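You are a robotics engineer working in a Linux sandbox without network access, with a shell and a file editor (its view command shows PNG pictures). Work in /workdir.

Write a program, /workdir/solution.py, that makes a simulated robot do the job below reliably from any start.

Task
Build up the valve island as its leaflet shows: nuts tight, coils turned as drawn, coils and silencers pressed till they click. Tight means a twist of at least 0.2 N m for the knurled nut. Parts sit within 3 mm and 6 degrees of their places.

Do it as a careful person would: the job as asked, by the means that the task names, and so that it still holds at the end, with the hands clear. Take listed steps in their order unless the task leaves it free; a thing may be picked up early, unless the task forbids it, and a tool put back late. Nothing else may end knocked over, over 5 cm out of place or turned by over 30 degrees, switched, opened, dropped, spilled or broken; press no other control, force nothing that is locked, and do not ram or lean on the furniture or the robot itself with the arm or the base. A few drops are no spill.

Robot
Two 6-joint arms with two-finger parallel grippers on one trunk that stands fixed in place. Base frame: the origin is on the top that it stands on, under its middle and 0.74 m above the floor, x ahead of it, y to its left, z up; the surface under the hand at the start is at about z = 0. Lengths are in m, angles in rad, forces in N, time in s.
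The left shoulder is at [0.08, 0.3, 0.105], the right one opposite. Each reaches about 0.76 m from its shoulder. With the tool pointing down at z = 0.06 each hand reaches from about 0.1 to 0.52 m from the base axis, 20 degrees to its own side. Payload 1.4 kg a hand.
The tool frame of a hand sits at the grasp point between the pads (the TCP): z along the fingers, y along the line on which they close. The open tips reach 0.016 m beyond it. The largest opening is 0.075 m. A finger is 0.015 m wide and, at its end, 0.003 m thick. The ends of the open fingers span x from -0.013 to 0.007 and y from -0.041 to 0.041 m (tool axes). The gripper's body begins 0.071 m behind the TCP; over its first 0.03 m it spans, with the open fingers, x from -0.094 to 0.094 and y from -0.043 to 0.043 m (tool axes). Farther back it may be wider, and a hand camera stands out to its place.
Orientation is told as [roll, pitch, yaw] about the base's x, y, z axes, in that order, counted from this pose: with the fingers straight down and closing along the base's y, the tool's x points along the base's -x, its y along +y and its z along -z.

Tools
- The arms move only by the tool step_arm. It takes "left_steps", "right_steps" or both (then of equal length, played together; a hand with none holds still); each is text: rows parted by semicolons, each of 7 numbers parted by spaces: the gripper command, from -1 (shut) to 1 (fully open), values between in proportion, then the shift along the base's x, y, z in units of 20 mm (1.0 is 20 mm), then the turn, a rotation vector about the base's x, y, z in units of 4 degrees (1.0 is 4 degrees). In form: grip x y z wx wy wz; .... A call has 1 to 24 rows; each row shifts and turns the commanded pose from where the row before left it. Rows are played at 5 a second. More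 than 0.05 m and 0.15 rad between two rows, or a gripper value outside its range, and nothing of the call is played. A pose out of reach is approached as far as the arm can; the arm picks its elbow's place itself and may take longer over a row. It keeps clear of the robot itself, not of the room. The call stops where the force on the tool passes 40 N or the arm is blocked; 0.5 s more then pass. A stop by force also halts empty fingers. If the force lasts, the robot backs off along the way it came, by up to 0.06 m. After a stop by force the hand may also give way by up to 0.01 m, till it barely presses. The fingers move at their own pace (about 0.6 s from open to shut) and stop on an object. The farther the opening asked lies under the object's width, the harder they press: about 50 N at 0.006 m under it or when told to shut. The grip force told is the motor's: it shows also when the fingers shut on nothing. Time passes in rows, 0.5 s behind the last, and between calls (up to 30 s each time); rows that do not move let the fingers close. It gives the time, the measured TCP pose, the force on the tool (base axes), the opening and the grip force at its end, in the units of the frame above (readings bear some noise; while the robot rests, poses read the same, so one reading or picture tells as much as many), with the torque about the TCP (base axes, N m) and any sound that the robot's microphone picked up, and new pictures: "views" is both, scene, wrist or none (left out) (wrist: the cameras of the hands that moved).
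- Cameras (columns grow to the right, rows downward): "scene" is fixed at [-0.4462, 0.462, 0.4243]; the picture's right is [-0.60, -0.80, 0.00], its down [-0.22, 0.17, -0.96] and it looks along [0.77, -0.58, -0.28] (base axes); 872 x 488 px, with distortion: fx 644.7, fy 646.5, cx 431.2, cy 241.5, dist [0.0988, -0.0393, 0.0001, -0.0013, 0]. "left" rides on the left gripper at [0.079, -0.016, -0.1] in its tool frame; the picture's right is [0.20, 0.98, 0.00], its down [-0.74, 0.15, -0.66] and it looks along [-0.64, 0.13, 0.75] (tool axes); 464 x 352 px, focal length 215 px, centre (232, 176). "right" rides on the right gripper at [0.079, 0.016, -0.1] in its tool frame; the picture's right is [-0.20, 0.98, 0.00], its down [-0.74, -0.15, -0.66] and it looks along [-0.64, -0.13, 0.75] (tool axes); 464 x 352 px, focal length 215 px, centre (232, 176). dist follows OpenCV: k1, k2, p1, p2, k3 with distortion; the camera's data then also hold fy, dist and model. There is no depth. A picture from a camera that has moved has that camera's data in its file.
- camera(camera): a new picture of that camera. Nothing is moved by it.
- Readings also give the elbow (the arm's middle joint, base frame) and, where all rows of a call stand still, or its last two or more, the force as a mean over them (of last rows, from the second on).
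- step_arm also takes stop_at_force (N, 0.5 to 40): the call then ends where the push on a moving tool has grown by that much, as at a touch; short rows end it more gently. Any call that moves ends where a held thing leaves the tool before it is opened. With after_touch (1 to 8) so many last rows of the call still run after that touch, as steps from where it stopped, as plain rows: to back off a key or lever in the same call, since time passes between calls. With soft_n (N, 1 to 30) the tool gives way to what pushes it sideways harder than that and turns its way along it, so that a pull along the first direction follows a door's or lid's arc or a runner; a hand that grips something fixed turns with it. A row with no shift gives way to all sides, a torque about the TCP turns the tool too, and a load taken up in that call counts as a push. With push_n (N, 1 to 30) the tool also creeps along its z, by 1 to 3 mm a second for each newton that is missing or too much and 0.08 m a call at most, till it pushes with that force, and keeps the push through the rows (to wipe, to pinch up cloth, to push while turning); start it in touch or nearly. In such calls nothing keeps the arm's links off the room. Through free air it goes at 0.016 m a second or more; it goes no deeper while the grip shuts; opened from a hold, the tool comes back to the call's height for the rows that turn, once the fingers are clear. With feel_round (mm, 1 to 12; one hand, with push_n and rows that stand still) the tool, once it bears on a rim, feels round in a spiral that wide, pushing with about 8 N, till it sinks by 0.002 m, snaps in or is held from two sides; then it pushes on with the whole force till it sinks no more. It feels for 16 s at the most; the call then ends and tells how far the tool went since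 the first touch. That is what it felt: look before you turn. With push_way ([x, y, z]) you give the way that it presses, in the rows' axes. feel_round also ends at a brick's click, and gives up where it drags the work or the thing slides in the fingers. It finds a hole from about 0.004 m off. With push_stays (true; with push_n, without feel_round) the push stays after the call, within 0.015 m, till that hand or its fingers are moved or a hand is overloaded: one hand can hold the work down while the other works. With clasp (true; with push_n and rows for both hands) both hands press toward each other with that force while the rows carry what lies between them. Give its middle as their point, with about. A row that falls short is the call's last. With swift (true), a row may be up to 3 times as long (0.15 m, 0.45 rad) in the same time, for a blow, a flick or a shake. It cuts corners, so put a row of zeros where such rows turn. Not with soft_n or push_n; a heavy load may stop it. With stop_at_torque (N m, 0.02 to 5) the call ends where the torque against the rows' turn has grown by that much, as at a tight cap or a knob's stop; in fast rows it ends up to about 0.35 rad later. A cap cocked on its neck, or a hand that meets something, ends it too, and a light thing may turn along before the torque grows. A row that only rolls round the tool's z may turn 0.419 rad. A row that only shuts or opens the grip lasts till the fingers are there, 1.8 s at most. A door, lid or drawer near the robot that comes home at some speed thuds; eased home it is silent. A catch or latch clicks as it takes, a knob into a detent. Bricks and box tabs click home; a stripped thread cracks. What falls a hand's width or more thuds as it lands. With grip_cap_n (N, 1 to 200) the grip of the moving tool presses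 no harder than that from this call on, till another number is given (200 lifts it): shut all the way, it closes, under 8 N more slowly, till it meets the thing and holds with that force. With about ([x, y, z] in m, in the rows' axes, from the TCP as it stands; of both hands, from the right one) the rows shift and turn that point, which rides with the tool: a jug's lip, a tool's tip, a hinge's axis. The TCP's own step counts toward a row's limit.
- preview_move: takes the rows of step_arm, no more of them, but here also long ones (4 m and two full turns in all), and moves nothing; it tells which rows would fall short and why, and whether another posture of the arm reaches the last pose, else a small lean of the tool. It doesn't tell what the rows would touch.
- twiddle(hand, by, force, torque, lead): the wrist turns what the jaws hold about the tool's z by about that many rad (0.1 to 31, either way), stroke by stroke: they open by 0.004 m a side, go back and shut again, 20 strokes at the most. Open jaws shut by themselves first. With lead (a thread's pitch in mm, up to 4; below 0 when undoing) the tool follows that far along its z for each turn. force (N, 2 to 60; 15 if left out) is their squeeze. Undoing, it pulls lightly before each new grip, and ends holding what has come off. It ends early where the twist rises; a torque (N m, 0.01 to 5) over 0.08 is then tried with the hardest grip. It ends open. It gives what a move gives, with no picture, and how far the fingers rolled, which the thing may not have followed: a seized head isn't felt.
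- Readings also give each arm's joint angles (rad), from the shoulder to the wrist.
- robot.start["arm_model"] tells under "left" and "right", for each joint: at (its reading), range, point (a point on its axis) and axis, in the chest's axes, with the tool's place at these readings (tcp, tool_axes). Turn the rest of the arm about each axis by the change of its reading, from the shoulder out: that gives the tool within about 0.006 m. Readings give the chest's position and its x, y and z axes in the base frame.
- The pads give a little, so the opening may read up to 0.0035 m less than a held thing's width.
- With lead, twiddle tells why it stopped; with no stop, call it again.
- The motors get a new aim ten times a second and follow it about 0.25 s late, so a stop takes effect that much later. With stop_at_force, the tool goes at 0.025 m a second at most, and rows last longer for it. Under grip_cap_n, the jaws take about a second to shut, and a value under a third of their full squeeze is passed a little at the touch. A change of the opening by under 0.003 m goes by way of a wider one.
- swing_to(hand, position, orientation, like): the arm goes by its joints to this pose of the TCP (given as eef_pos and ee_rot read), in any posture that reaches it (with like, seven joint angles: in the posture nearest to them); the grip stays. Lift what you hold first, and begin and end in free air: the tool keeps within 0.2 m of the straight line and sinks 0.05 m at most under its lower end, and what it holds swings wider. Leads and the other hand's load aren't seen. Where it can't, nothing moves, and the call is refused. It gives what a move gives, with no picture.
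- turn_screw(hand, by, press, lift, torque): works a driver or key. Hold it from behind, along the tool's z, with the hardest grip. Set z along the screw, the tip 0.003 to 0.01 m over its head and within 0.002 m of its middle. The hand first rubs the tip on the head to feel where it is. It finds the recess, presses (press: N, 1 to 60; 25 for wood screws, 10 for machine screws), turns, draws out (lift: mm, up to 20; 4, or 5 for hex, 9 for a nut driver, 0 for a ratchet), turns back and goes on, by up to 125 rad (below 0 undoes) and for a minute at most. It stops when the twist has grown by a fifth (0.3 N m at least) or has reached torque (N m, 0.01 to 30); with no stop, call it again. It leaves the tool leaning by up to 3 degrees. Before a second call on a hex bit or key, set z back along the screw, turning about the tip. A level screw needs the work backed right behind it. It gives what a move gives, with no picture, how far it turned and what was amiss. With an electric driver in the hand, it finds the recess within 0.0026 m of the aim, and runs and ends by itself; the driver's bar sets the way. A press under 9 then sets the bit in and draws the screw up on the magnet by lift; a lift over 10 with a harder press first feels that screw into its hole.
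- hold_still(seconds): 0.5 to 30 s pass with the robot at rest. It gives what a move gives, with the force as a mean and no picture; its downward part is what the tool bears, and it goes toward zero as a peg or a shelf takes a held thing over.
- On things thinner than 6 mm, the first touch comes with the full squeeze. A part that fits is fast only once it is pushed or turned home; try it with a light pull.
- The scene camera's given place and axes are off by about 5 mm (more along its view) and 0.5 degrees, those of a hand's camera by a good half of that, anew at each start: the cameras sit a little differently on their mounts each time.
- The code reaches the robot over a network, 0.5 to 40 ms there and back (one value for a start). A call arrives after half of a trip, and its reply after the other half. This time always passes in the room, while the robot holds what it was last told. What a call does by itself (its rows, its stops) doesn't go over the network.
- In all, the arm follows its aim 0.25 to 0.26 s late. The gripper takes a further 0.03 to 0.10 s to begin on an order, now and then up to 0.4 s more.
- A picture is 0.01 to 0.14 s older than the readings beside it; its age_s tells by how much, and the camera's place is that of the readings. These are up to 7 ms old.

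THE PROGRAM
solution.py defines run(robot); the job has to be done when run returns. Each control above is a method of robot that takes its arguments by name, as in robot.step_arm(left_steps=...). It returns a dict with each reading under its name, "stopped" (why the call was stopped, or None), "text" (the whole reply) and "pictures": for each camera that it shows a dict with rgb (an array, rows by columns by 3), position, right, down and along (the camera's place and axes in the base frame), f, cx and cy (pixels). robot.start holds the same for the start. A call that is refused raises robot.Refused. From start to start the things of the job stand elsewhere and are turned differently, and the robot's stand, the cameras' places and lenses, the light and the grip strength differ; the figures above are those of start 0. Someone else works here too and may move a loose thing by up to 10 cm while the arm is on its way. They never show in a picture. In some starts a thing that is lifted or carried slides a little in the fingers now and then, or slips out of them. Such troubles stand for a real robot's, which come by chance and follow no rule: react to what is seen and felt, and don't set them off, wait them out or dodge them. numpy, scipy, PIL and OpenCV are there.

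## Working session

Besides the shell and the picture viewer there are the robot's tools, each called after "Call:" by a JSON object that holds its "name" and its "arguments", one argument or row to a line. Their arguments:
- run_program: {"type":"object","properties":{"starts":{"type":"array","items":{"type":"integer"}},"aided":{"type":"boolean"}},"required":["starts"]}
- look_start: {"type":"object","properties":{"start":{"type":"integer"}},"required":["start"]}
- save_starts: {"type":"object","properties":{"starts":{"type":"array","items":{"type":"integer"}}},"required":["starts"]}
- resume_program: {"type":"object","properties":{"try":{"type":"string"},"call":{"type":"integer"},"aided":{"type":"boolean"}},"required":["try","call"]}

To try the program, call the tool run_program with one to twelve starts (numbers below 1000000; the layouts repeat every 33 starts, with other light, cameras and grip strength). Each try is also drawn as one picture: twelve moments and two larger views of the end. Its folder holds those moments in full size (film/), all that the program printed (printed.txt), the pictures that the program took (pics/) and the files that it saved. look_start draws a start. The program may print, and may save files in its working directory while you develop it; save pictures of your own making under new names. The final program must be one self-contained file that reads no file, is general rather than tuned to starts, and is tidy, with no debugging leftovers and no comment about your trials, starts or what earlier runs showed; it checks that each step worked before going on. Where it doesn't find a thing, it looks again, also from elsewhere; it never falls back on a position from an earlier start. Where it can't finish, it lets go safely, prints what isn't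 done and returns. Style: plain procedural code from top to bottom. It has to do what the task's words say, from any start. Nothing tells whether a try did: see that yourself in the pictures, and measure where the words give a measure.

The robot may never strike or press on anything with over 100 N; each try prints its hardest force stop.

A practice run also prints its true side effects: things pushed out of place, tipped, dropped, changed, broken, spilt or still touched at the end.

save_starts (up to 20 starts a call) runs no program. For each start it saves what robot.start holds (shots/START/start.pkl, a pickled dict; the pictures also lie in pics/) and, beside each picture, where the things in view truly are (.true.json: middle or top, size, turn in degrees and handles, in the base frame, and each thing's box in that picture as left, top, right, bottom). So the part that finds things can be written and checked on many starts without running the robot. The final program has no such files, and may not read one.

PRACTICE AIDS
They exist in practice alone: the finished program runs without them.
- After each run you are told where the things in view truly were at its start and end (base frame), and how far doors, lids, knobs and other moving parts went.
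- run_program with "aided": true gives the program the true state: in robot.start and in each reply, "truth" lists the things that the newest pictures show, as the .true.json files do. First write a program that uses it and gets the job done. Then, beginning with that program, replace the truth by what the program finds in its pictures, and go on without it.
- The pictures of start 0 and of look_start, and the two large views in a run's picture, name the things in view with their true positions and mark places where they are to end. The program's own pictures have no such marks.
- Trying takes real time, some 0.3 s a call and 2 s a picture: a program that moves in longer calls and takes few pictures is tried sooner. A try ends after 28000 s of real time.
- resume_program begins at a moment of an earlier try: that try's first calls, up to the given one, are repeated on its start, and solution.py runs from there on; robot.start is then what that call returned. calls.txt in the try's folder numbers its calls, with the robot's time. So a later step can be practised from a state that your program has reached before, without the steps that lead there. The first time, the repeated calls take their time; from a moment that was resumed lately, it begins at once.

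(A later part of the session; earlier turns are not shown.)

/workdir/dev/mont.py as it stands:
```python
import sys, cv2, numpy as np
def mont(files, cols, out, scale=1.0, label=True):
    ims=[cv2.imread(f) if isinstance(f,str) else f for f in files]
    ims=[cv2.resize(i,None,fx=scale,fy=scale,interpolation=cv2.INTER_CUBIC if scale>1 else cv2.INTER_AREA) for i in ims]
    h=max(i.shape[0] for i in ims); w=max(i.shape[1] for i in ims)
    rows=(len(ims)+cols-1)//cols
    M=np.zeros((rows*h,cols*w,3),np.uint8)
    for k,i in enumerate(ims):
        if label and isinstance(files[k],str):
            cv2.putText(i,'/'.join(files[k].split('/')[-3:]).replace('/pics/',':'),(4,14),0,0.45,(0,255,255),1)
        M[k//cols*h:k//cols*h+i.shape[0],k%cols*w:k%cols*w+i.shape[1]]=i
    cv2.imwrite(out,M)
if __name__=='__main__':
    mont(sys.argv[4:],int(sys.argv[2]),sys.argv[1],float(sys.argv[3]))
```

View /workdir/pics/m1.png

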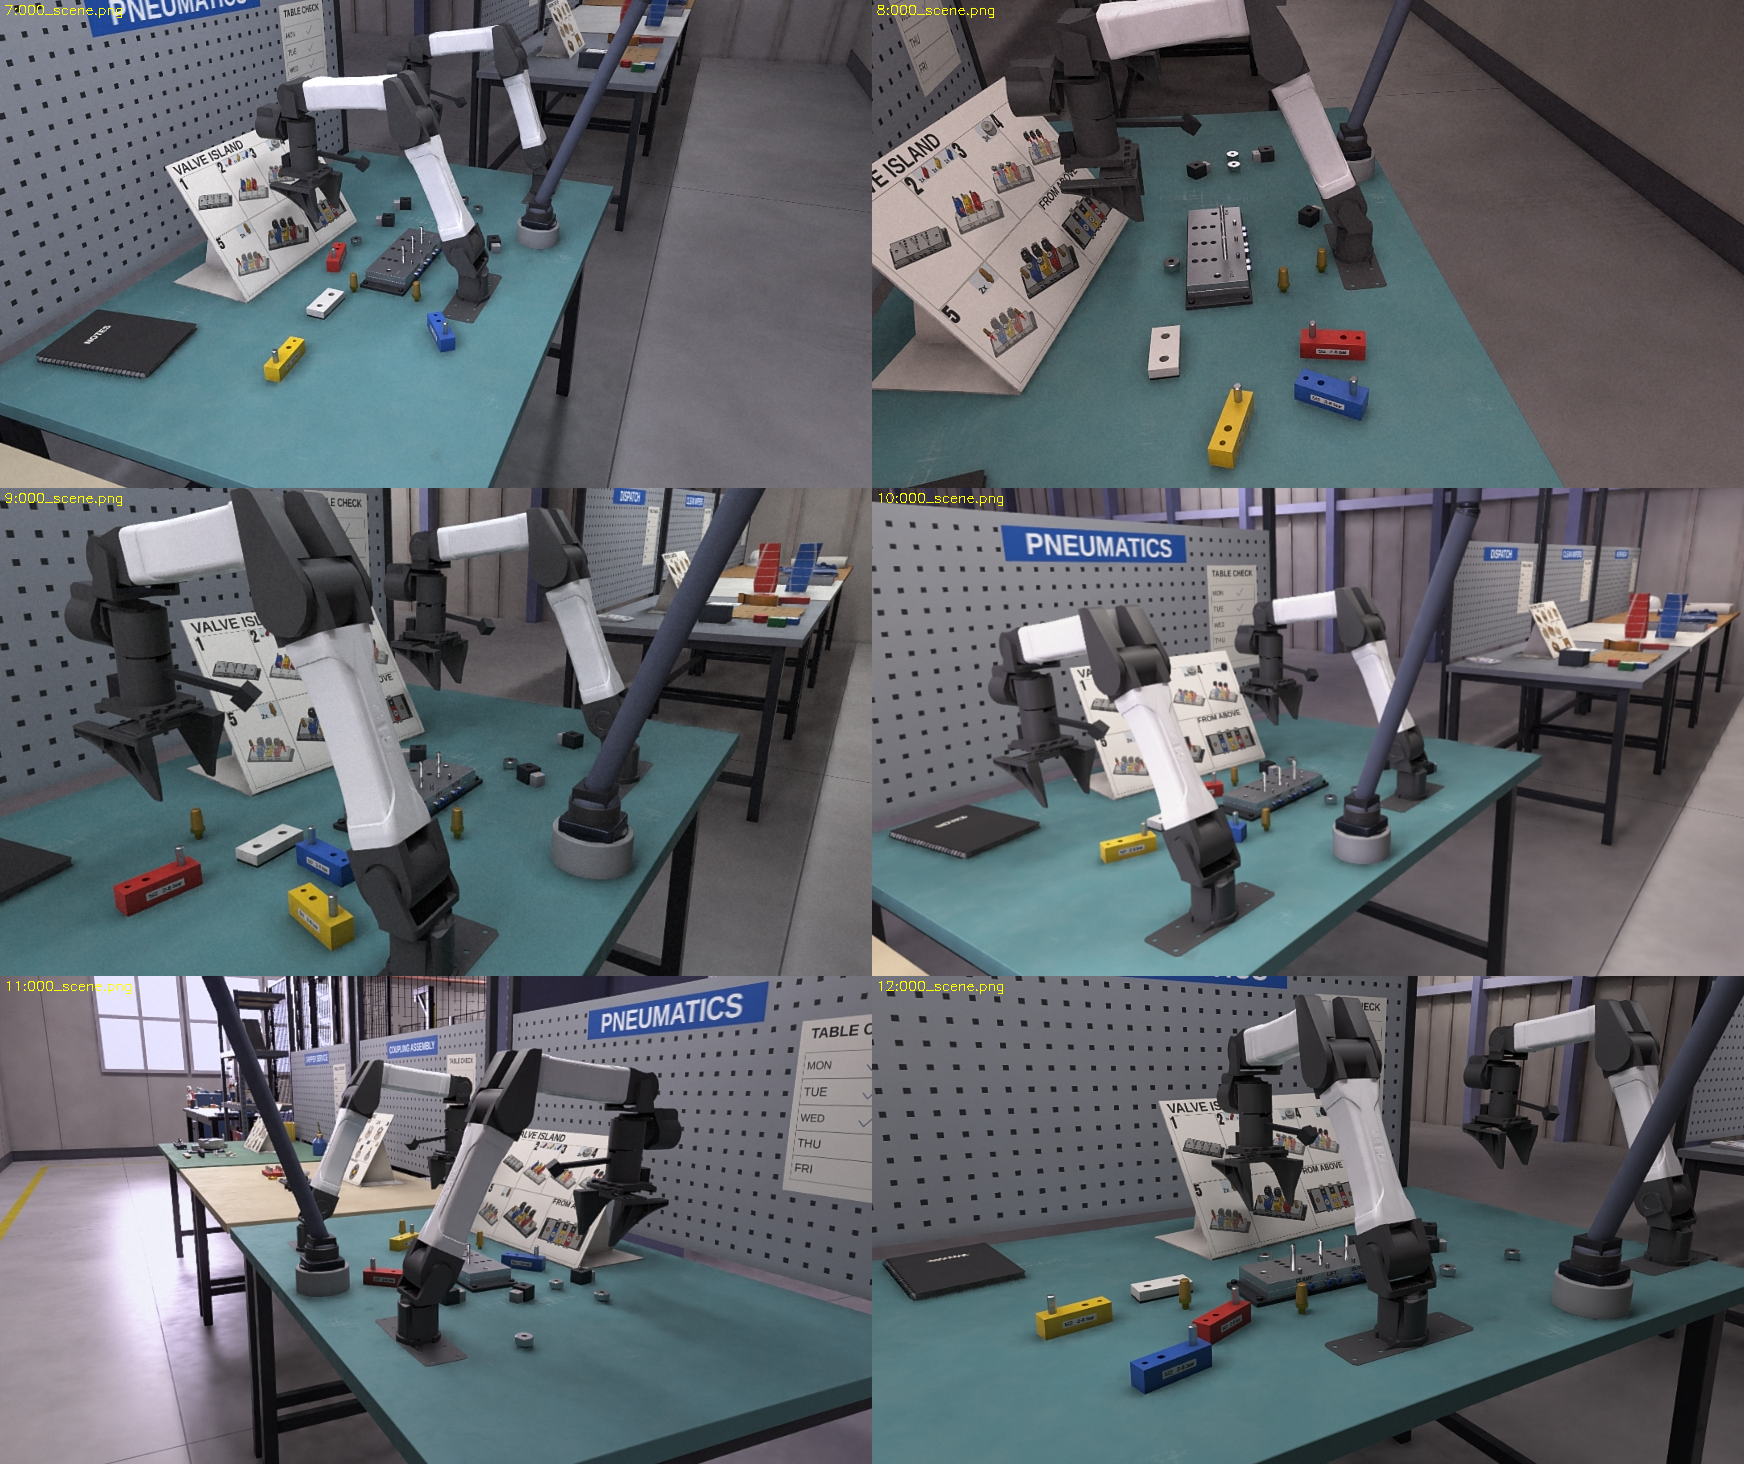

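View /workdir/pics/m2.png

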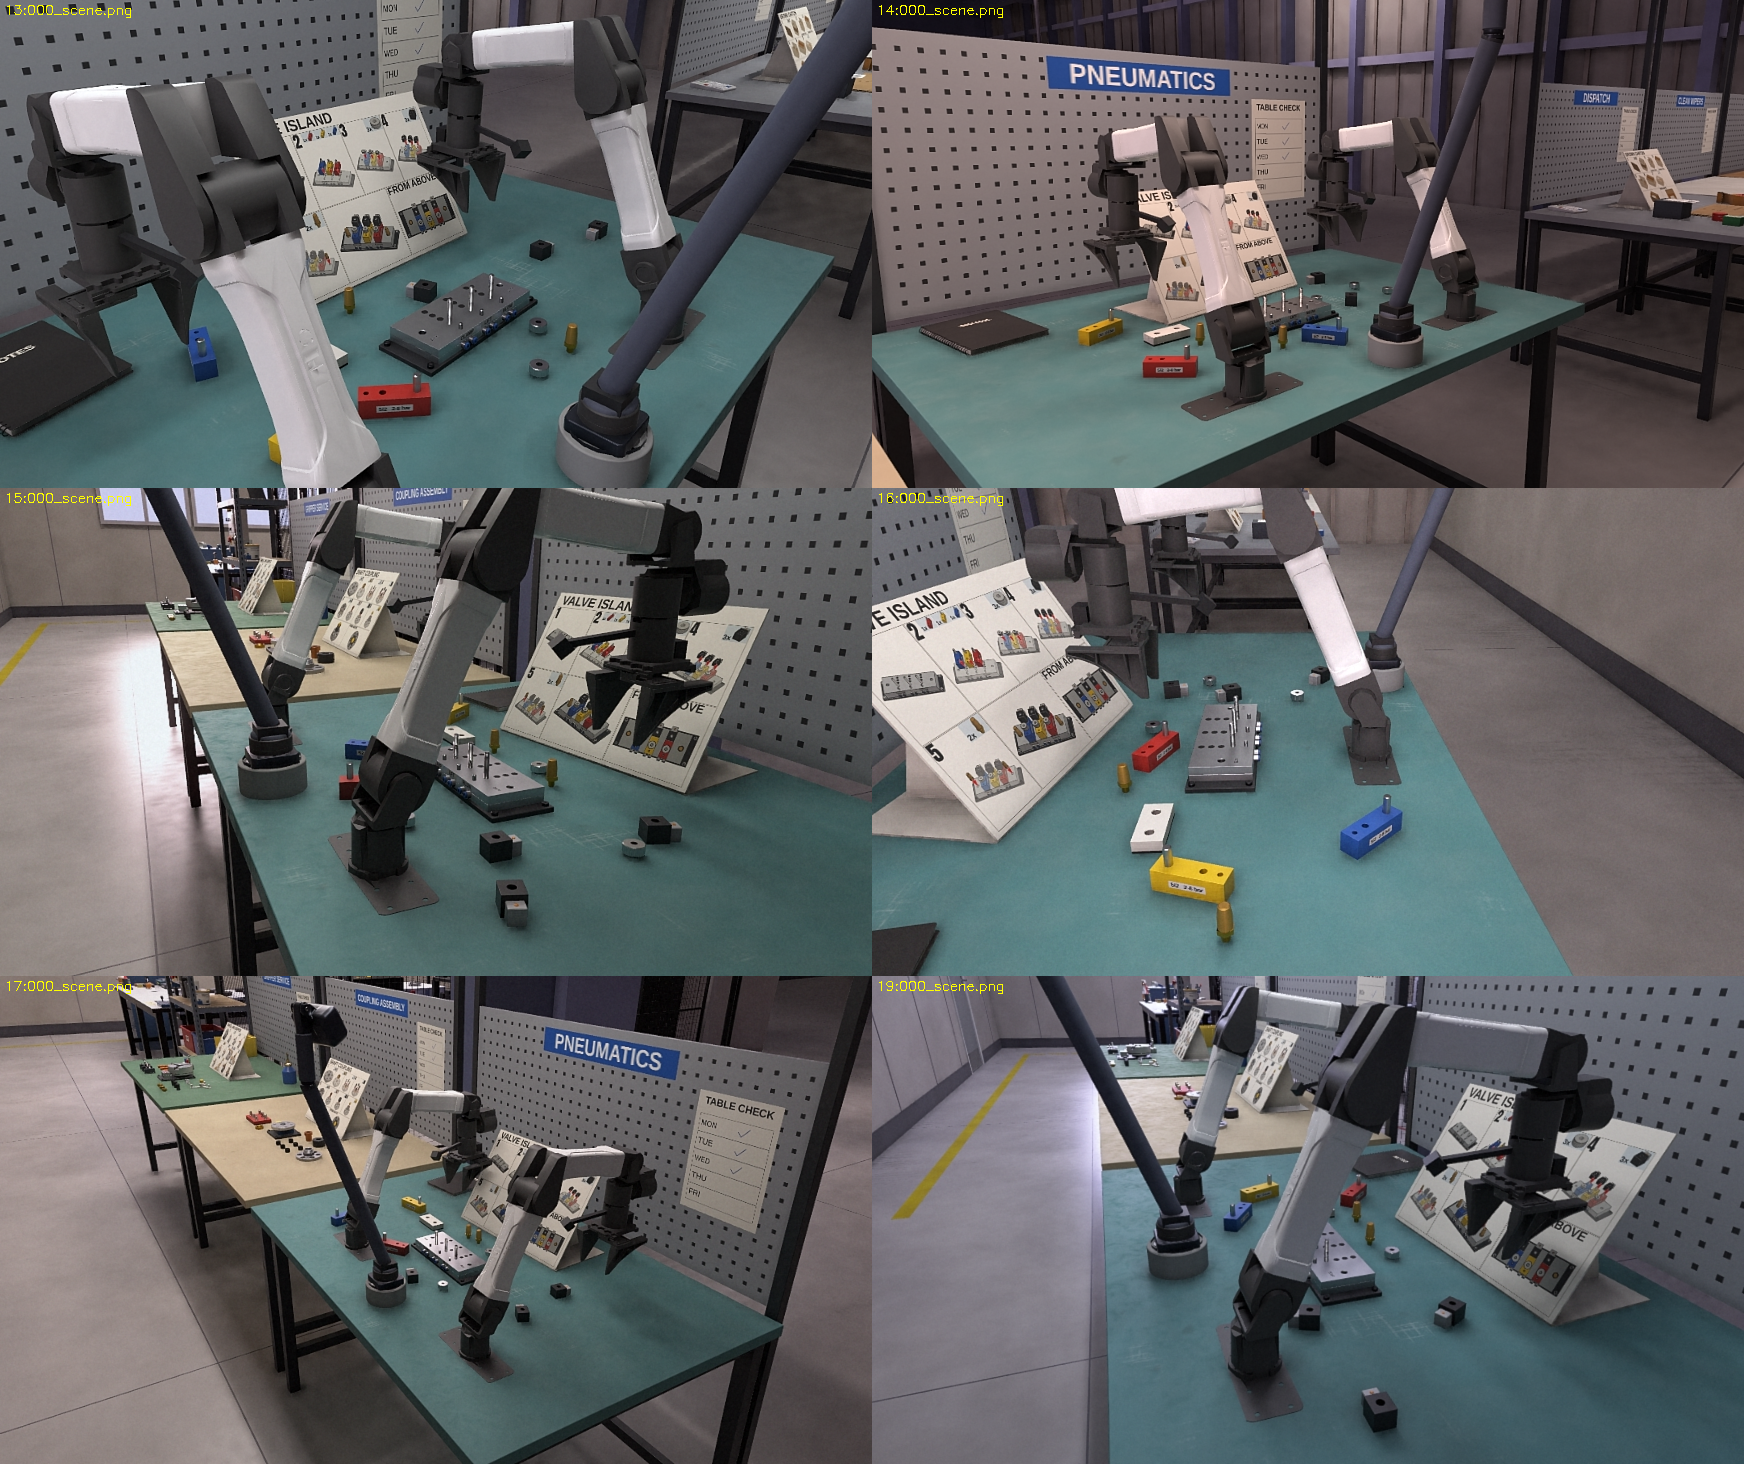

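Call:
{"name": "look_start", "arguments": {
  "start": 6
}}

```text
clock: 0.0
left_eef_pos: [0.3996, 0.2983, 0.115]
left_ee_rot: [0.0, -0.007, 0.004]
left_ft_force: [-0.1, 0.2, -0.7]
left_torque: [-0.02, 0.0, 0.0]
left_width: 0.0749
left_grasp_force: 0.0
left_joint angles: [0.003, 0.429, 0.0, 1.34, 1.365, 1.571, 0.007]
left_elbow: [0.19, 0.2992, 0.3449]
right_eef_pos: [0.3982, -0.2982, 0.1307]
right_ee_rot: [0.002, -0.004, -0.002]
right_ft_force: [-0.8, -0.3, 1.1]
right_torque: [0.04, -0.01, 0.0]
right_width: 0.0749
right_grasp_force: 0.1
right_joint angles: [0.003, 0.433, 0.0, 1.272, 1.433, 1.569, 0.007]
right_elbow: [0.1909, -0.2989, 0.3451]
chest position: [-0.0001, 0.0, 0.1052]
chest axes: [[1.0, 0.0, 0.0], [0.0, 1.0, 0.0], [0.0, 0.0, 1.0]]
pictures: runs/002_start6/pics/000_scene.png, runs/002_start6/pics/000_right.png, runs/002_start6/pics/000_left.png
```

View /workdir/runs/002_start6/pics/000_scene.png

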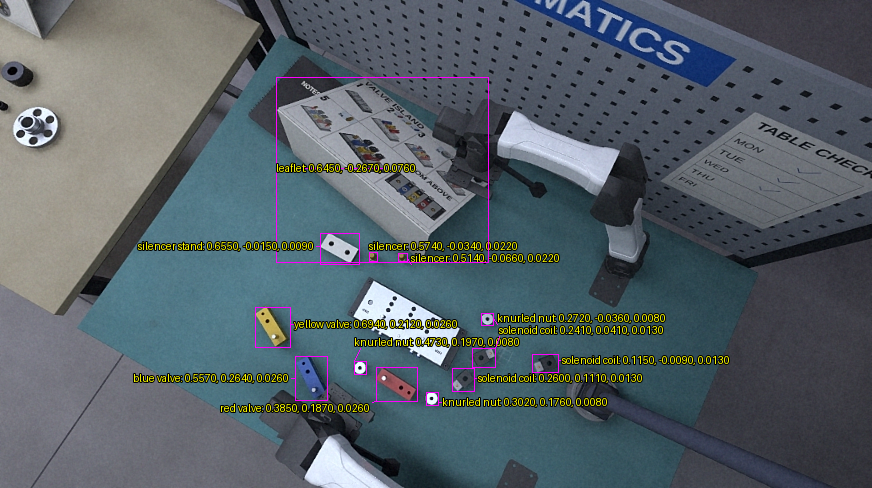

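```bash
cd /workdir && python3 - <<'E'
import cv2,sys
sys.path.insert(0,'dev')
from mont import mont
a=cv2.imread('shots/8/pics/000_scene.png')[60:400,0:300]
b=cv2.imread('shots/0/pics/000_scene.png')[110:320,235:485]
c=cv2.imread('shots/1/pics/000_scene.png')[0:240,320:560]
d=cv2.imread('shots/8/pics/000_left.png')[::-1,::-1].copy()
mont([cv2.resize(a,None,fx=2.2,fy=2.2,interpolation=cv2.INTER_CUBIC),cv2.resize(b,None,fx=3.5,fy=3.5,interpolation=cv2.INTER_CUBIC),cv2.resize(c,None,fx=3,fy=3,interpolation=cv2.INTER_CUBIC),cv2.resize(d,None,fx=1.9,fy=1.9,interpolation=cv2.INTER_CUBIC)],2,'pics/m1.png')
E
```

```text
(no output)
```

View /workdir/pics/m1.png

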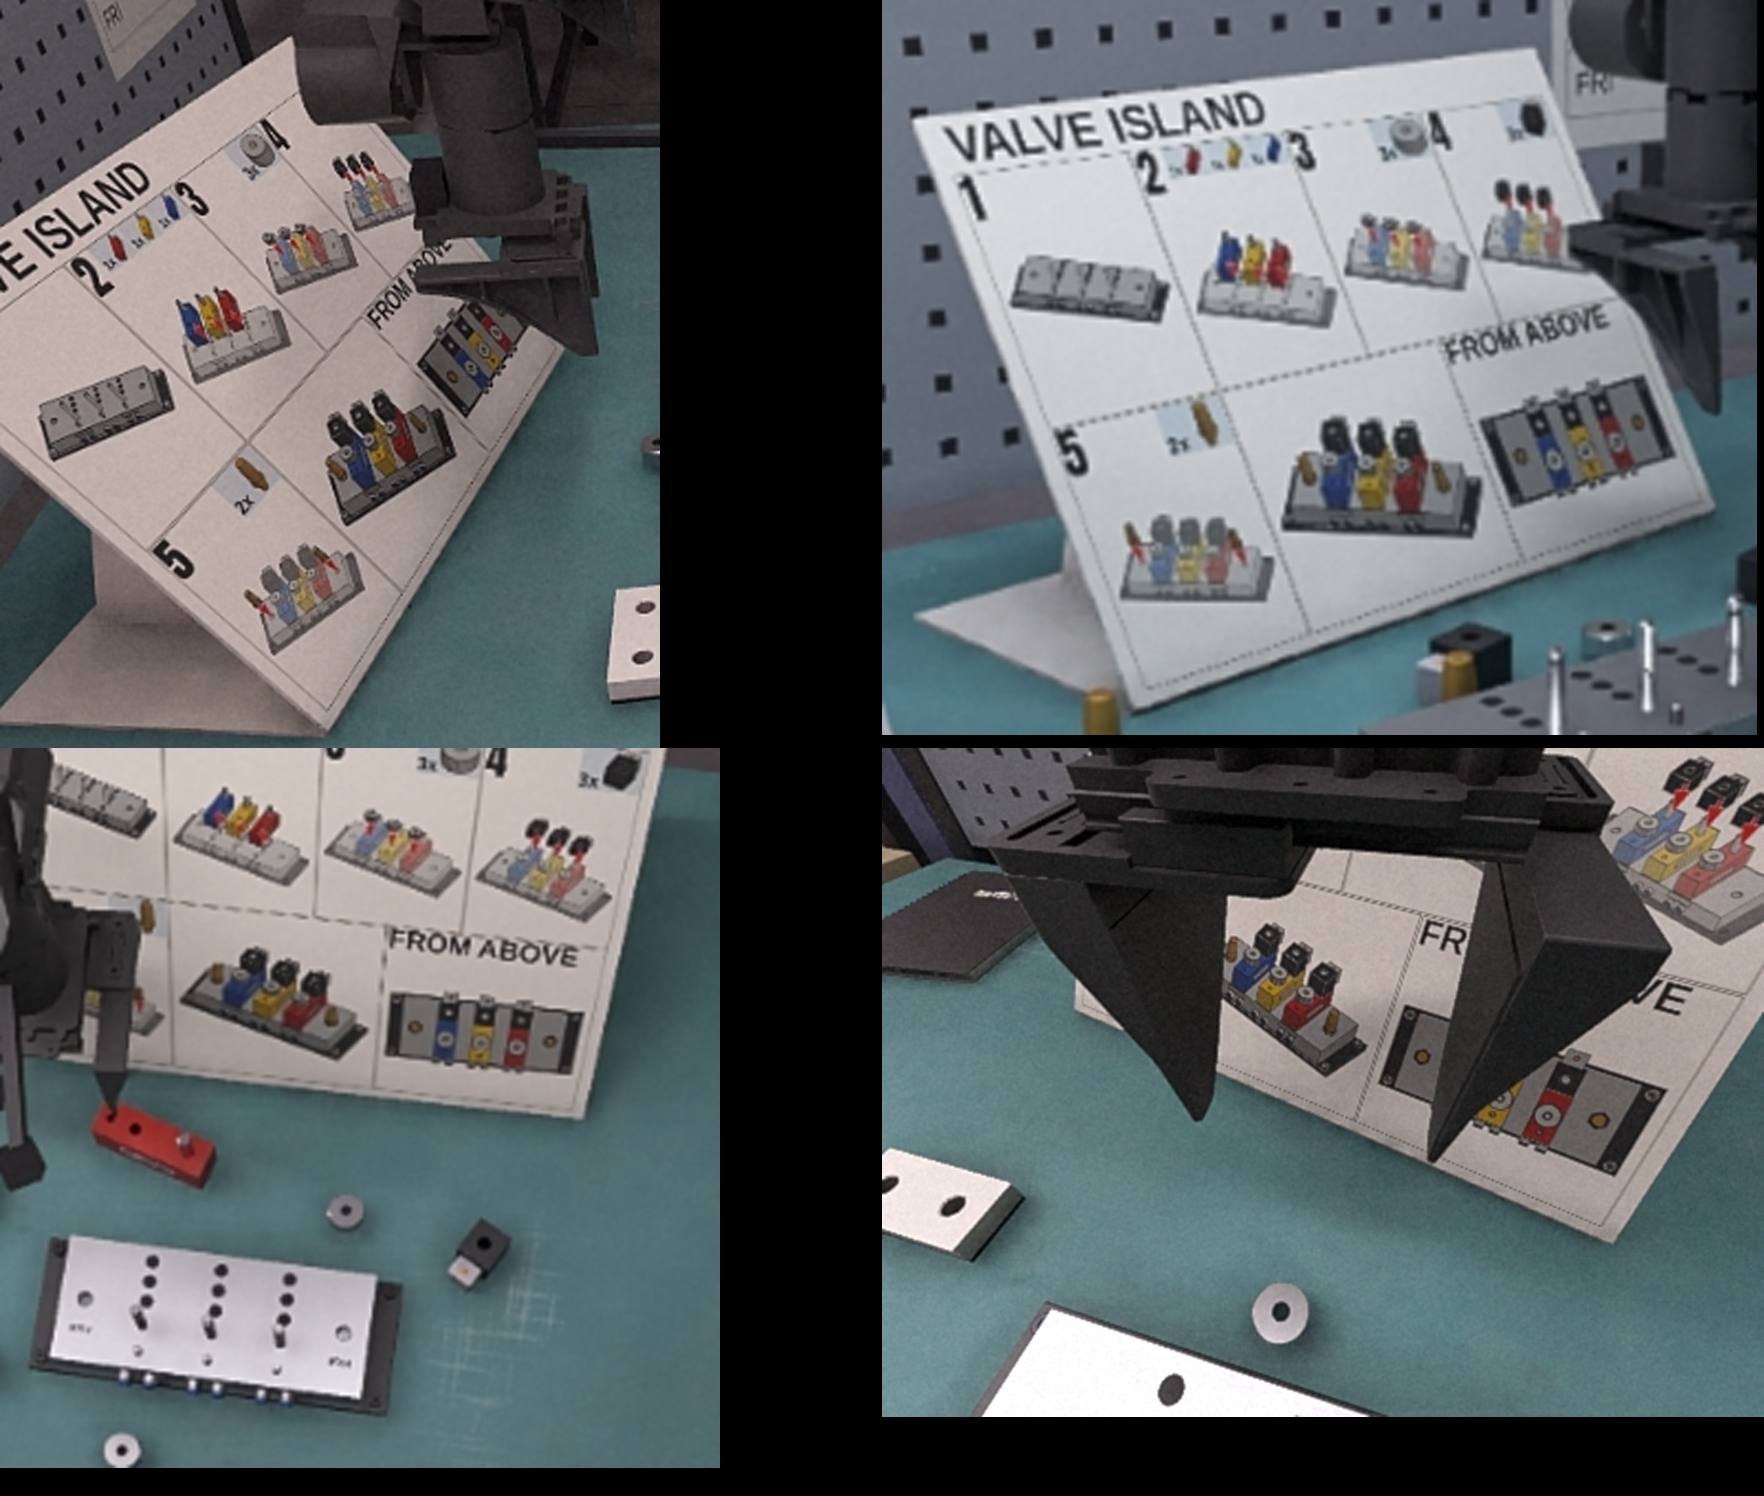

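```bash
cd /workdir && cat > dev/head0.py <<'E'
import numpy as np, pickle, time, os, sys, cv2
from scipy.spatial.transform import Rotation as Rot
LOG=[]
R0=np.diag([-1.,1.,-1.])
def call(robot,name,**kw):
    t=time.time()
    try:
        r=getattr(robot,name)(**kw)
    except robot.Refused as e:
        print('REFUSED',name,kw,e); return None
    LOG.append((name,kw,r))
    print('==',len(LOG),name,{k:(v if not isinstance(v,str) or len(v)<60 else v[:60]+'..') for k,v in kw.items()},'real %.1f'%(time.time()-t))
    return r
def pose(r,h):
    return np.array(r[h+'_eef_pos']), Rot.from_euler('xyz',r[h+'_ee_rot']).as_matrix()@R0
def brief(r,h):
    print('   t',r['clock'],'p',r[h+'_eef_pos'],'r',r[h+'_ee_rot'],'F',r[h+'_ft_force'],'T',r[h+'_torque'],'w',r[h+'_width'],'g',r[h+'_grasp_force'],'stop',r['stopped'])
def rows(g,d,w=(0,0,0),n=None,tail=0):
    d=np.array(d,float);w=np.array(w,float)
    if n is None: n=int(max(1,np.ceil(np.linalg.norm(d)/0.03),np.ceil(np.linalg.norm(w)/0.12)))
    s='%.3f '%g+' '.join('%.4f'%v for v in list(d/n/0.02)+list(w/n/np.radians(4)))
    return '; '.join([s]*n+['%.3f 0 0 0 0 0 0'%g]*tail)
def save(robot):
    pickle.dump((robot.start,LOG),open('log.pkl','wb'))
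E
cat dev/head0.py > solution.py; cat >> solution.py <<'E'
def run(robot):
    print(robot.start.get('truth'))
    h='left'
    r=call(robot,'step_arm',left_steps=rows(1,(-0.05,0,0.0))); print(r['text']); print(r.keys())
    for i in range(3):
        r=call(robot,'step_arm',left_steps=rows(1,(0,0,0))); brief(r,h)
    for i in range(8):
        r=call(robot,'step_arm',left_steps=rows(1,(0.001,0,0))); brief(r,h)
    for i in range(8):
        r=call(robot,'step_arm',left_steps=rows(1,(0,-0.001,0))); brief(r,h)
    for i in range(8):
        r=call(robot,'step_arm',left_steps=rows(1,(0,0,0.001))); brief(r,h)
    for i in range(8):
        r=call(robot,'step_arm',left_steps=rows(1,(0,0,-0.001))); brief(r,h)
    r=call(robot,'preview_move',left_steps=rows(1,(0,-0.5,0))); print(r)
    for p,e in [((0.33,0.2,0.13),(0,0,0)),((0.30,0.15,0.13),(0,0.3,0)),((0.28,0.15,0.10),(0,0.3,-0.5)),((0.28,0.15,0.10),(0,0,0.7)),((0.28,0.15,0.10),(0,0,-1.5)),((0.26,0.15,0.16),(0,0.5,-0.5)),((0.25,0.15,0.10),(0,0,0)),((0.25,0.3,0.2),(0,0.3,0))]:
        r=call(robot,'swing_to',hand=h,position=list(p),orientation=list(e))
        if r is None: continue
        brief(r,h); print(r['left_joint angles'])
        r=call(robot,'camera',camera=h)
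    print(r['text'], r.keys(), r.get('truth'))
    save(robot)
E
```

```text
(no output)
```

Call:
{"name": "run_program", "arguments": {
  "starts": [1],
  "aided": true
}}

```text
start 1: the program crashed; ended at 32 s after 50 calls; force stops 0; side effects: none; picture: runs/003_start1/film.png
truly, at the start (base frame, m): yellow valve middle [0.266, 0.568, 0.026], turned 150.0 degrees; red valve middle [0.419, 0.245, 0.026], turned 163.0 degrees; knurled nut middle [0.387, 0.097, 0.008], turned 16.0 degrees; solenoid coil middle [0.169, -0.004, 0.013], turned -46.0 degrees; knurled nut middle [0.187, 0.233, 0.008], turned -105.0 degrees; solenoid coil middle [0.365, -0.003, 0.013], turned 61.0 degrees; knurled nut middle [0.091, 0.0, 0.008], turned -102.0 degrees; solenoid coil middle [0.175, -0.223, 0.013], turned 133.0 degrees; silencer middle [0.178, 0.432, 0.022], turned 28.0 degrees; silencer middle [0.427, 0.423, 0.022], turned 113.0 degrees; silencer stand middle [0.365, 0.405, 0.009], turned -90.0 degrees; leaflet middle [0.578, 0.142, 0.133], turned -89.0 degrees; notebook middle [0.64, 0.65, 0.007], turned -82.0 degrees
truly, at the end (base frame, m): blue valve middle [0.24, 0.388, 0.026], turned 172.0 degrees; yellow valve middle [0.266, 0.568, 0.026], turned 150.0 degrees; red valve middle [0.419, 0.245, 0.026], turned 163.0 degrees; knurled nut middle [0.387, 0.097, 0.008], turned 16.0 degrees; solenoid coil middle [0.169, -0.004, 0.013], turned -46.0 degrees; knurled nut middle [0.187, 0.233, 0.008], turned -105.0 degrees; solenoid coil middle [0.365, -0.003, 0.013], turned 61.0 degrees; knurled nut middle [0.091, 0.0, 0.008], turned -102.0 degrees; solenoid coil middle [0.175, -0.223, 0.013], turned 133.0 degrees; silencer middle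 [0.427, 0.423, 0.022], turned 113.0 degrees; silencer stand middle [0.365, 0.405, 0.009], turned -90.0 degrees; leaflet middle [0.578, 0.142, 0.133], turned -89.0 degrees
, 'centre': [0.578, 0.142, 0.133], 'size': [0.42, 0.193, 0.265], 'yaw': -89.0, 'tilt': 0, 'foot_top_z': [0.0, 0.265]}], 'pictures': {}}
== 38 swing_to {'hand': 'left', 'position': [0.33, 0.2, 0.13], 'orientation': [0, 0, 0]} real 0.3
   t 27.2 p [0.3301, 0.2003, 0.1296] r [0.0, 0.0, -0.003] F [3.7, -1.1, 0.1] T [-0.01, 0.01, -0.03] w 0.0751 g 0.2 stop None
[0.309, 0.22, 0.0, 1.562, 1.36, 1.571, 0.305]
== 39 camera {'camera': 'left'} real 0.5
REFUSED swing_to {'hand': 'left', 'position': [0.3, 0.15, 0.13], 'orientation': [0, 0.3, 0]} it found no way there; nothing moved
== 40 swing_to {'hand': 'left', 'position': [0.28, 0.15, 0.1], 'orientation': [0, 0.3, -0.5]} real 0.4
   t 28.1 p [0.2807, 0.1502, 0.1002] r [0.002, 0.302, -0.499] F [-2.0, 1.9, -1.7] T [0.0, -0.03, 0.01] w 0.0751 g 0.1 stop None
[0.572, 0.426, 0.0, 1.499, 1.517, 1.552, 0.07]
== 41 camera {'camera': 'left'} real 0.3
== 42 swing_to {'hand': 'left', 'position': [0.28, 0.15, 0.1], 'orientation': [0, 0, 0.7]} real 0.3
   t 29.2 p [0.2804, 0.1493, 0.0999] r [-0.004, 0.0, 0.702] F [2.4, -0.7, 0.5] T [-0.03, 0.03, -0.04] w 0.0751 g 0.1 stop None
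[0.449, 0.04, 0.0, 1.885, 1.213, 1.569, 1.148]
== 43 camera {'camera': 'left'} real 0.5
== 44 swing_to {'hand': 'left', 'position': [0.28, 0.15, 0.1], 'orientation': [0, 0, -1.5]} real 0.4
   t 30.6 p [0.2798, 0.15, 0.1002] r [0.0, 0.0, -1.503] F [-0.6, 1.1, -0.8] T [-0.02, -0.03, 0.03] w 0.0751 g 0.0 stop None
[0.716, 0.093, 0.0, 1.827, 1.222, 1.571, -0.787]
== 45 camera {'camera': 'left'} real 0.8
REFUSED swing_to {'hand': 'left', 'position': [0.26, 0.15, 0.16], 'orientation': [0, 0.5, -0.5]} it found no way there; nothing moved
== 46 swing_to {'hand': 'left', 'position': [0.25, 0.15, 0.1], 'orientation': [0, 0, 0]} real 0.4
   t 31.9 p [0.25, 0.1497, 0.0997] r [0.0, 0.001, 0.0] F [2.6, -1.9, 0.8] T [0.01, 0.0, 0.01] w 0.0751 g 0.1 stop None
[0.569, 0.03, 0.0, 1.895, 1.218, 1.571, 0.571]
== 47 camera {'camera': 'left'} real 0.3
REFUSED swing_to {'hand': 'left', 'position': [0.25, 0.3, 0.2], 'orientation': [0, 0.3, 0]} it found no way there; nothing moved
Traceback (most recent call last):
  File "solution.py", line 45, in run
    print(r['text'], r.keys(), r.get('truth'))
          ~^^^^^^^^
TypeError: 'NoneType' object is not subscriptable
```

```bash
cd /workdir && ls runs/003_start1 runs/003_start1/pics; cut -c1-330 runs/003_start1/printed.txt | sed -n 2,30p;  grep '^   t' runs/003_start1/printed.txt | cut -c1-100 | head -36; grep -A1 preview runs/003_start1/printed.txt | cut -c1-600
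```

```text
runs/003_start1:
calls.txt
film
film.png
pics
printed.txt
solution.py

runs/003_start1/pics:
000_left.json
000_left.png
000_right.json
000_right.png
000_scene.json
000_scene.png
044_left.json
044_left.png
047_left.json
047_left.png
049_left.json
049_left.png
052_left.json
052_left.png
055_left.json
055_left.png
== 1 step_arm {'left_steps': '1.000 -1.2500 0.0000 0.0000 0.0000 0.0000 0.0000; 1.000 -1.2..'} real 0.4
clock: 0.9
left_eef_pos: [0.3485, 0.2973, 0.1321]
left_ee_rot: [-0.003, 0.007, 0.002]
left_ft_force: [4.0, -0.9, 0.8]
left_torque: [-0.01, 0.02, 0.02]
left_width: 0.0751
left_grasp_force: 0.0
left_joint angles: [0.005, 0.237, 0.0, 1.532, 1.379, 1.567, 0.007]
left_elbow: [0.1417, 0.3001, 0.3621]
right_eef_pos: [0.3982, -0.2977, 0.1306]
right_ee_rot: [0.002, -0.002, -0.004]
right_ft_force: [0.2, 1.0, 0.8]
right_torque: [0.0, 0.05, 0.03]
right_width: 0.0751
right_grasp_force: 0.1
right_joint angles: [0.005, 0.433, 0.0, 1.272, 1.435, 1.569, 0.007]
right_elbow: [0.191, -0.2991, 0.345]
left joints allow a turn about the tool's z of: [2.094, -2.094]
chest position: [-0.0001, 0.0001, 0.1051]
chest axes: [[1.0, 0.0, 0.0], [0.0, 1.0, 0.0], [0.0, 0.0, 1.0]]
dict_keys(['stopped', 'text', 'clock', 'left_eef_pos', 'left_ee_rot', 'left_ft_force', 'left_torque', 'left_width', 'left_grasp_force', 'left_joint angles', 'left_elbow', 'right_eef_pos', 'right_ee_rot', 'right_ft_force', 'right_torque', 'right_width', 'right_grasp_force', 'right_joint angles', 'right_elbow', "left joints allow 
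== 2 step_arm {'left_steps': '1.000 0.0000 0.0000 0.0000 0.0000 0.0000 0.0000'} real 0.4
   t 1.7 p [0.3483, 0.2971, 0.132] r [-0.003, 0.007, 0.0] F [2.0, -0.7, 0.5] T [0.02, 0.04, -0.01] w 0.0751 g 0.0 stop None
== 3 step_arm {'left_steps': '1.000 0.0000 0.0000 0.0000 0.0000 0.0000 0.0000'} real 0.3
   t 2.4 p [0.3483, 0.2971, 0.132] r [-0.003, 0.007, 0.0] F [1.6, -1.2, 0.2] T [-0.02, 0.02, -0.04] w 0.0751 g 0.0 stop None
== 4 step_arm {'left_steps': '1.000 0.0000 0.0000 0.0000 0.0000 0.0000 0.0000'} real 0.4
   t 3.1 p [0.3483, 0.2971, 0.132] r [-0.003, 0.007, 0.0] F [0.2, -0.8, 0.9] T [0.0, 0.0, -0.03] w 0.0751 g 0.0 stop None
== 5 step_arm {'left_steps': '1.000 0.0500 0.0000 0.0000 0.0000 0.0000 0.0000'} real 0.4
   t 1.7 p [0.3483, 0.2971, 0.132] r [-0.003, 0.007, 0.0] F [2.0, -0.7, 0.5] T [0.02, 0.04, -0.01] w
   t 2.4 p [0.3483, 0.2971, 0.132] r [-0.003, 0.007, 0.0] F [1.6, -1.2, 0.2] T [-0.02, 0.02, -0.04] 
   t 3.1 p [0.3483, 0.2971, 0.132] r [-0.003, 0.007, 0.0] F [0.2, -0.8, 0.9] T [0.0, 0.0, -0.03] w 0
   t 3.9 p [0.3483, 0.2971, 0.132] r [-0.003, 0.007, 0.0] F [1.3, -0.9, 0.5] T [0.01, 0.01, 0.02] w 
   t 4.6 p [0.3486, 0.297, 0.1321] r [-0.003, 0.007, 0.0] F [-2.2, -1.0, -0.6] T [0.01, 0.03, 0.02] 
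   t 5.3 p [0.3507, 0.298, 0.1323] r [-0.004, 0.005, 0.0] F [-1.2, 0.2, -0.3] T [-0.01, 0.0, 0.03] w
   t 6.0 p [0.3516, 0.2981, 0.1324] r [-0.004, 0.003, 0.0] F [-1.8, -0.1, -1.8] T [0.01, -0.05, 0.0]
   t 6.8 p [0.3525, 0.2972, 0.1326] r [-0.004, 0.003, -0.002] F [-2.5, 0.0, -0.5] T [0.02, -0.01, -0
   t 7.5 p [0.3525, 0.2972, 0.1326] r [-0.004, 0.003, -0.002] F [-1.7, 0.4, -0.8] T [0.02, -0.01, 0.
   t 8.2 p [0.3532, 0.2975, 0.1317] r [-0.004, 0.005, -0.002] F [-1.4, 1.1, -0.8] T [0.02, -0.01, 0.
   t 8.9 p [0.3546, 0.2974, 0.1329] r [-0.004, 0.003, 0.0] F [-2.0, 1.1, -1.1] T [0.0, -0.05, 0.0] w
   t 9.6 p [0.3543, 0.2965, 0.1323] r [-0.004, 0.003, -0.002] F [0.6, 0.1, 0.4] T [0.02, -0.02, -0.0
   t 10.4 p [0.3543, 0.2965, 0.1323] r [-0.004, 0.003, -0.002] F [-1.0, 0.0, 0.0] T [-0.01, -0.03, 0
   t 11.1 p [0.354, 0.2954, 0.1318] r [-0.003, 0.007, -0.002] F [-1.6, 0.2, -1.7] T [-0.01, -0.01, -
   t 11.8 p [0.3539, 0.2941, 0.1318] r [-0.004, 0.005, -0.002] F [-0.5, 0.2, 0.1] T [-0.01, -0.03, -
   t 12.5 p [0.3547, 0.2926, 0.131] r [-0.004, 0.005, -0.002] F [-2.8, 0.7, -2.3] T [0.01, 0.0, 0.0]
   t 13.2 p [0.3548, 0.2921, 0.1311] r [-0.004, 0.005, -0.002] F [-0.8, 0.0, 0.0] T [0.01, 0.02, -0.
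   t 14.0 p [0.3549, 0.2911, 0.1313] r [-0.004, 0.005, -0.002] F [-1.7, -0.1, -0.9] T [-0.01, -0.02,
   t 14.7 p [0.3547, 0.2898, 0.1314] r [-0.004, 0.005, -0.002] F [-1.8, 1.2, -0.5] T [0.02, -0.04, 0
   t 15.4 p [0.3545, 0.2901, 0.1327] r [-0.004, 0.005, -0.002] F [3.1, 0.2, 1.0] T [-0.03, 0.0, 0.03
   t 16.1 p [0.354, 0.2901, 0.1331] r [-0.004, 0.005, -0.002] F [0.3, 0.6, -0.7] T [0.0, -0.01, -0.0
   t 16.9 p [0.3544, 0.2895, 0.1344] r [-0.004, 0.005, -0.002] F [-1.7, 1.2, -0.9] T [-0.02, -0.02, 
   t 17.6 p [0.3549, 0.2897, 0.1355] r [-0.004, 0.004, -0.002] F [-2.2, -0.8, 0.3] T [0.01, 0.01, 0.
   t 18.3 p [0.3552, 0.2898, 0.1361] r [-0.004, 0.004, 0.0] F [-0.9, 0.3, -0.9] T [-0.02, 0.03, -0.0
   t 19.0 p [0.3555, 0.2899, 0.1372] r [-0.004, 0.004, 0.0] F [-2.2, -0.3, -1.1] T [0.0, 0.02, 0.02]
   t 19.8 p [0.355, 0.29, 0.1377] r [-0.004, 0.004, 0.0] F [-1.4, -0.4, -0.3] T [-0.02, -0.01, -0.01
   t 20.5 p [0.3551, 0.2908, 0.1397] r [-0.004, 0.003, 0.002] F [-4.4, -0.6, -1.8] T [0.0, -0.01, -0
   t 21.2 p [0.3553, 0.2905, 0.1392] r [-0.004, 0.003, 0.002] F [-0.4, -0.2, 0.5] T [-0.01, -0.01, -
   t 21.9 p [0.3535, 0.2896, 0.1375] r [-0.003, 0.009, 0.0] F [2.0, 0.6, 0.1] T [0.04, 0.02, -0.01] 
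   t 22.6 p [0.3541, 0.2898, 0.1368] r [-0.003, 0.007, 0.0] F [0.9, 0.6, 1.0] T [0.02, 0.02, 0.0] w 
   t 23.4 p [0.3537, 0.2901, 0.1351] r [-0.003, 0.009, 0.0] F [2.4, 0.3, 0.7] T [0.0, -0.01, -0.01] 
   t 24.1 p [0.3536, 0.2901, 0.1351] r [-0.003, 0.009, 0.0] F [2.0, -0.3, 0.2] T [0.02, 0.0, 0.02] w
   t 24.8 p [0.3539, 0.2897, 0.1336] r [-0.003, 0.007, 0.0] F [-0.7, 0.7, -1.2] T [0.02, 0.01, 0.02]
   t 25.5 p [0.3537, 0.2899, 0.1326] r [-0.003, 0.009, 0.0] F [1.7, 0.4, 1.3] T [-0.01, 0.0, 0.01] w
   t 26.3 p [0.3541, 0.2898, 0.132] r [-0.003, 0.007, 0.0] F [0.6, 0.0, 0.6] T [-0.01, 0.03, 0.0] w 
   t 27.2 p [0.3301, 0.2003, 0.1296] r [0.0, 0.0, -0.003] F [3.7, -1.1, 0.1] T [-0.01, 0.01, -0.03] 
== 37 preview_move {'left_steps': '1.000 0.0000 -1.4706 0.0000 0.0000 0.0000 0.0000; 1.000 0.00..'} real 0.1
{'stopped': None, 'text': 'left hand would fall short: row 9, 10, 11, 12, 13, 14, 15, 16, 17 (row 9: joint 4 at its end (1 is at the shoulder); short by 0.021 m and 0.0 rad; no clear posture reaches the last pose from here)', 'left hand would fall short': 'row 9, 10, 11, 12, 13, 14, 15, 16, 17 (row 9: joint 4 at its end (1 is at the shoulder); short by 0.021 m and 0.0 rad; no clear posture reaches the last pose from here)', 'truth': [{'name': 'yellow valve', 'centre': [0.266, 0.568, 0.026], 'size': [0.028, 0.088, 0.052], 'yaw': 150.0, 'tilt': 0, 'foot_top_z': [0.0, 0.052]}, {'name': 'red valve
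```

```bash
cd /workdir && python3 dev/mont.py pics/m1.png 2 1.8 runs/003_start1/pics/0{44,47,49,52}_left.png
```

```text
(no output)
```

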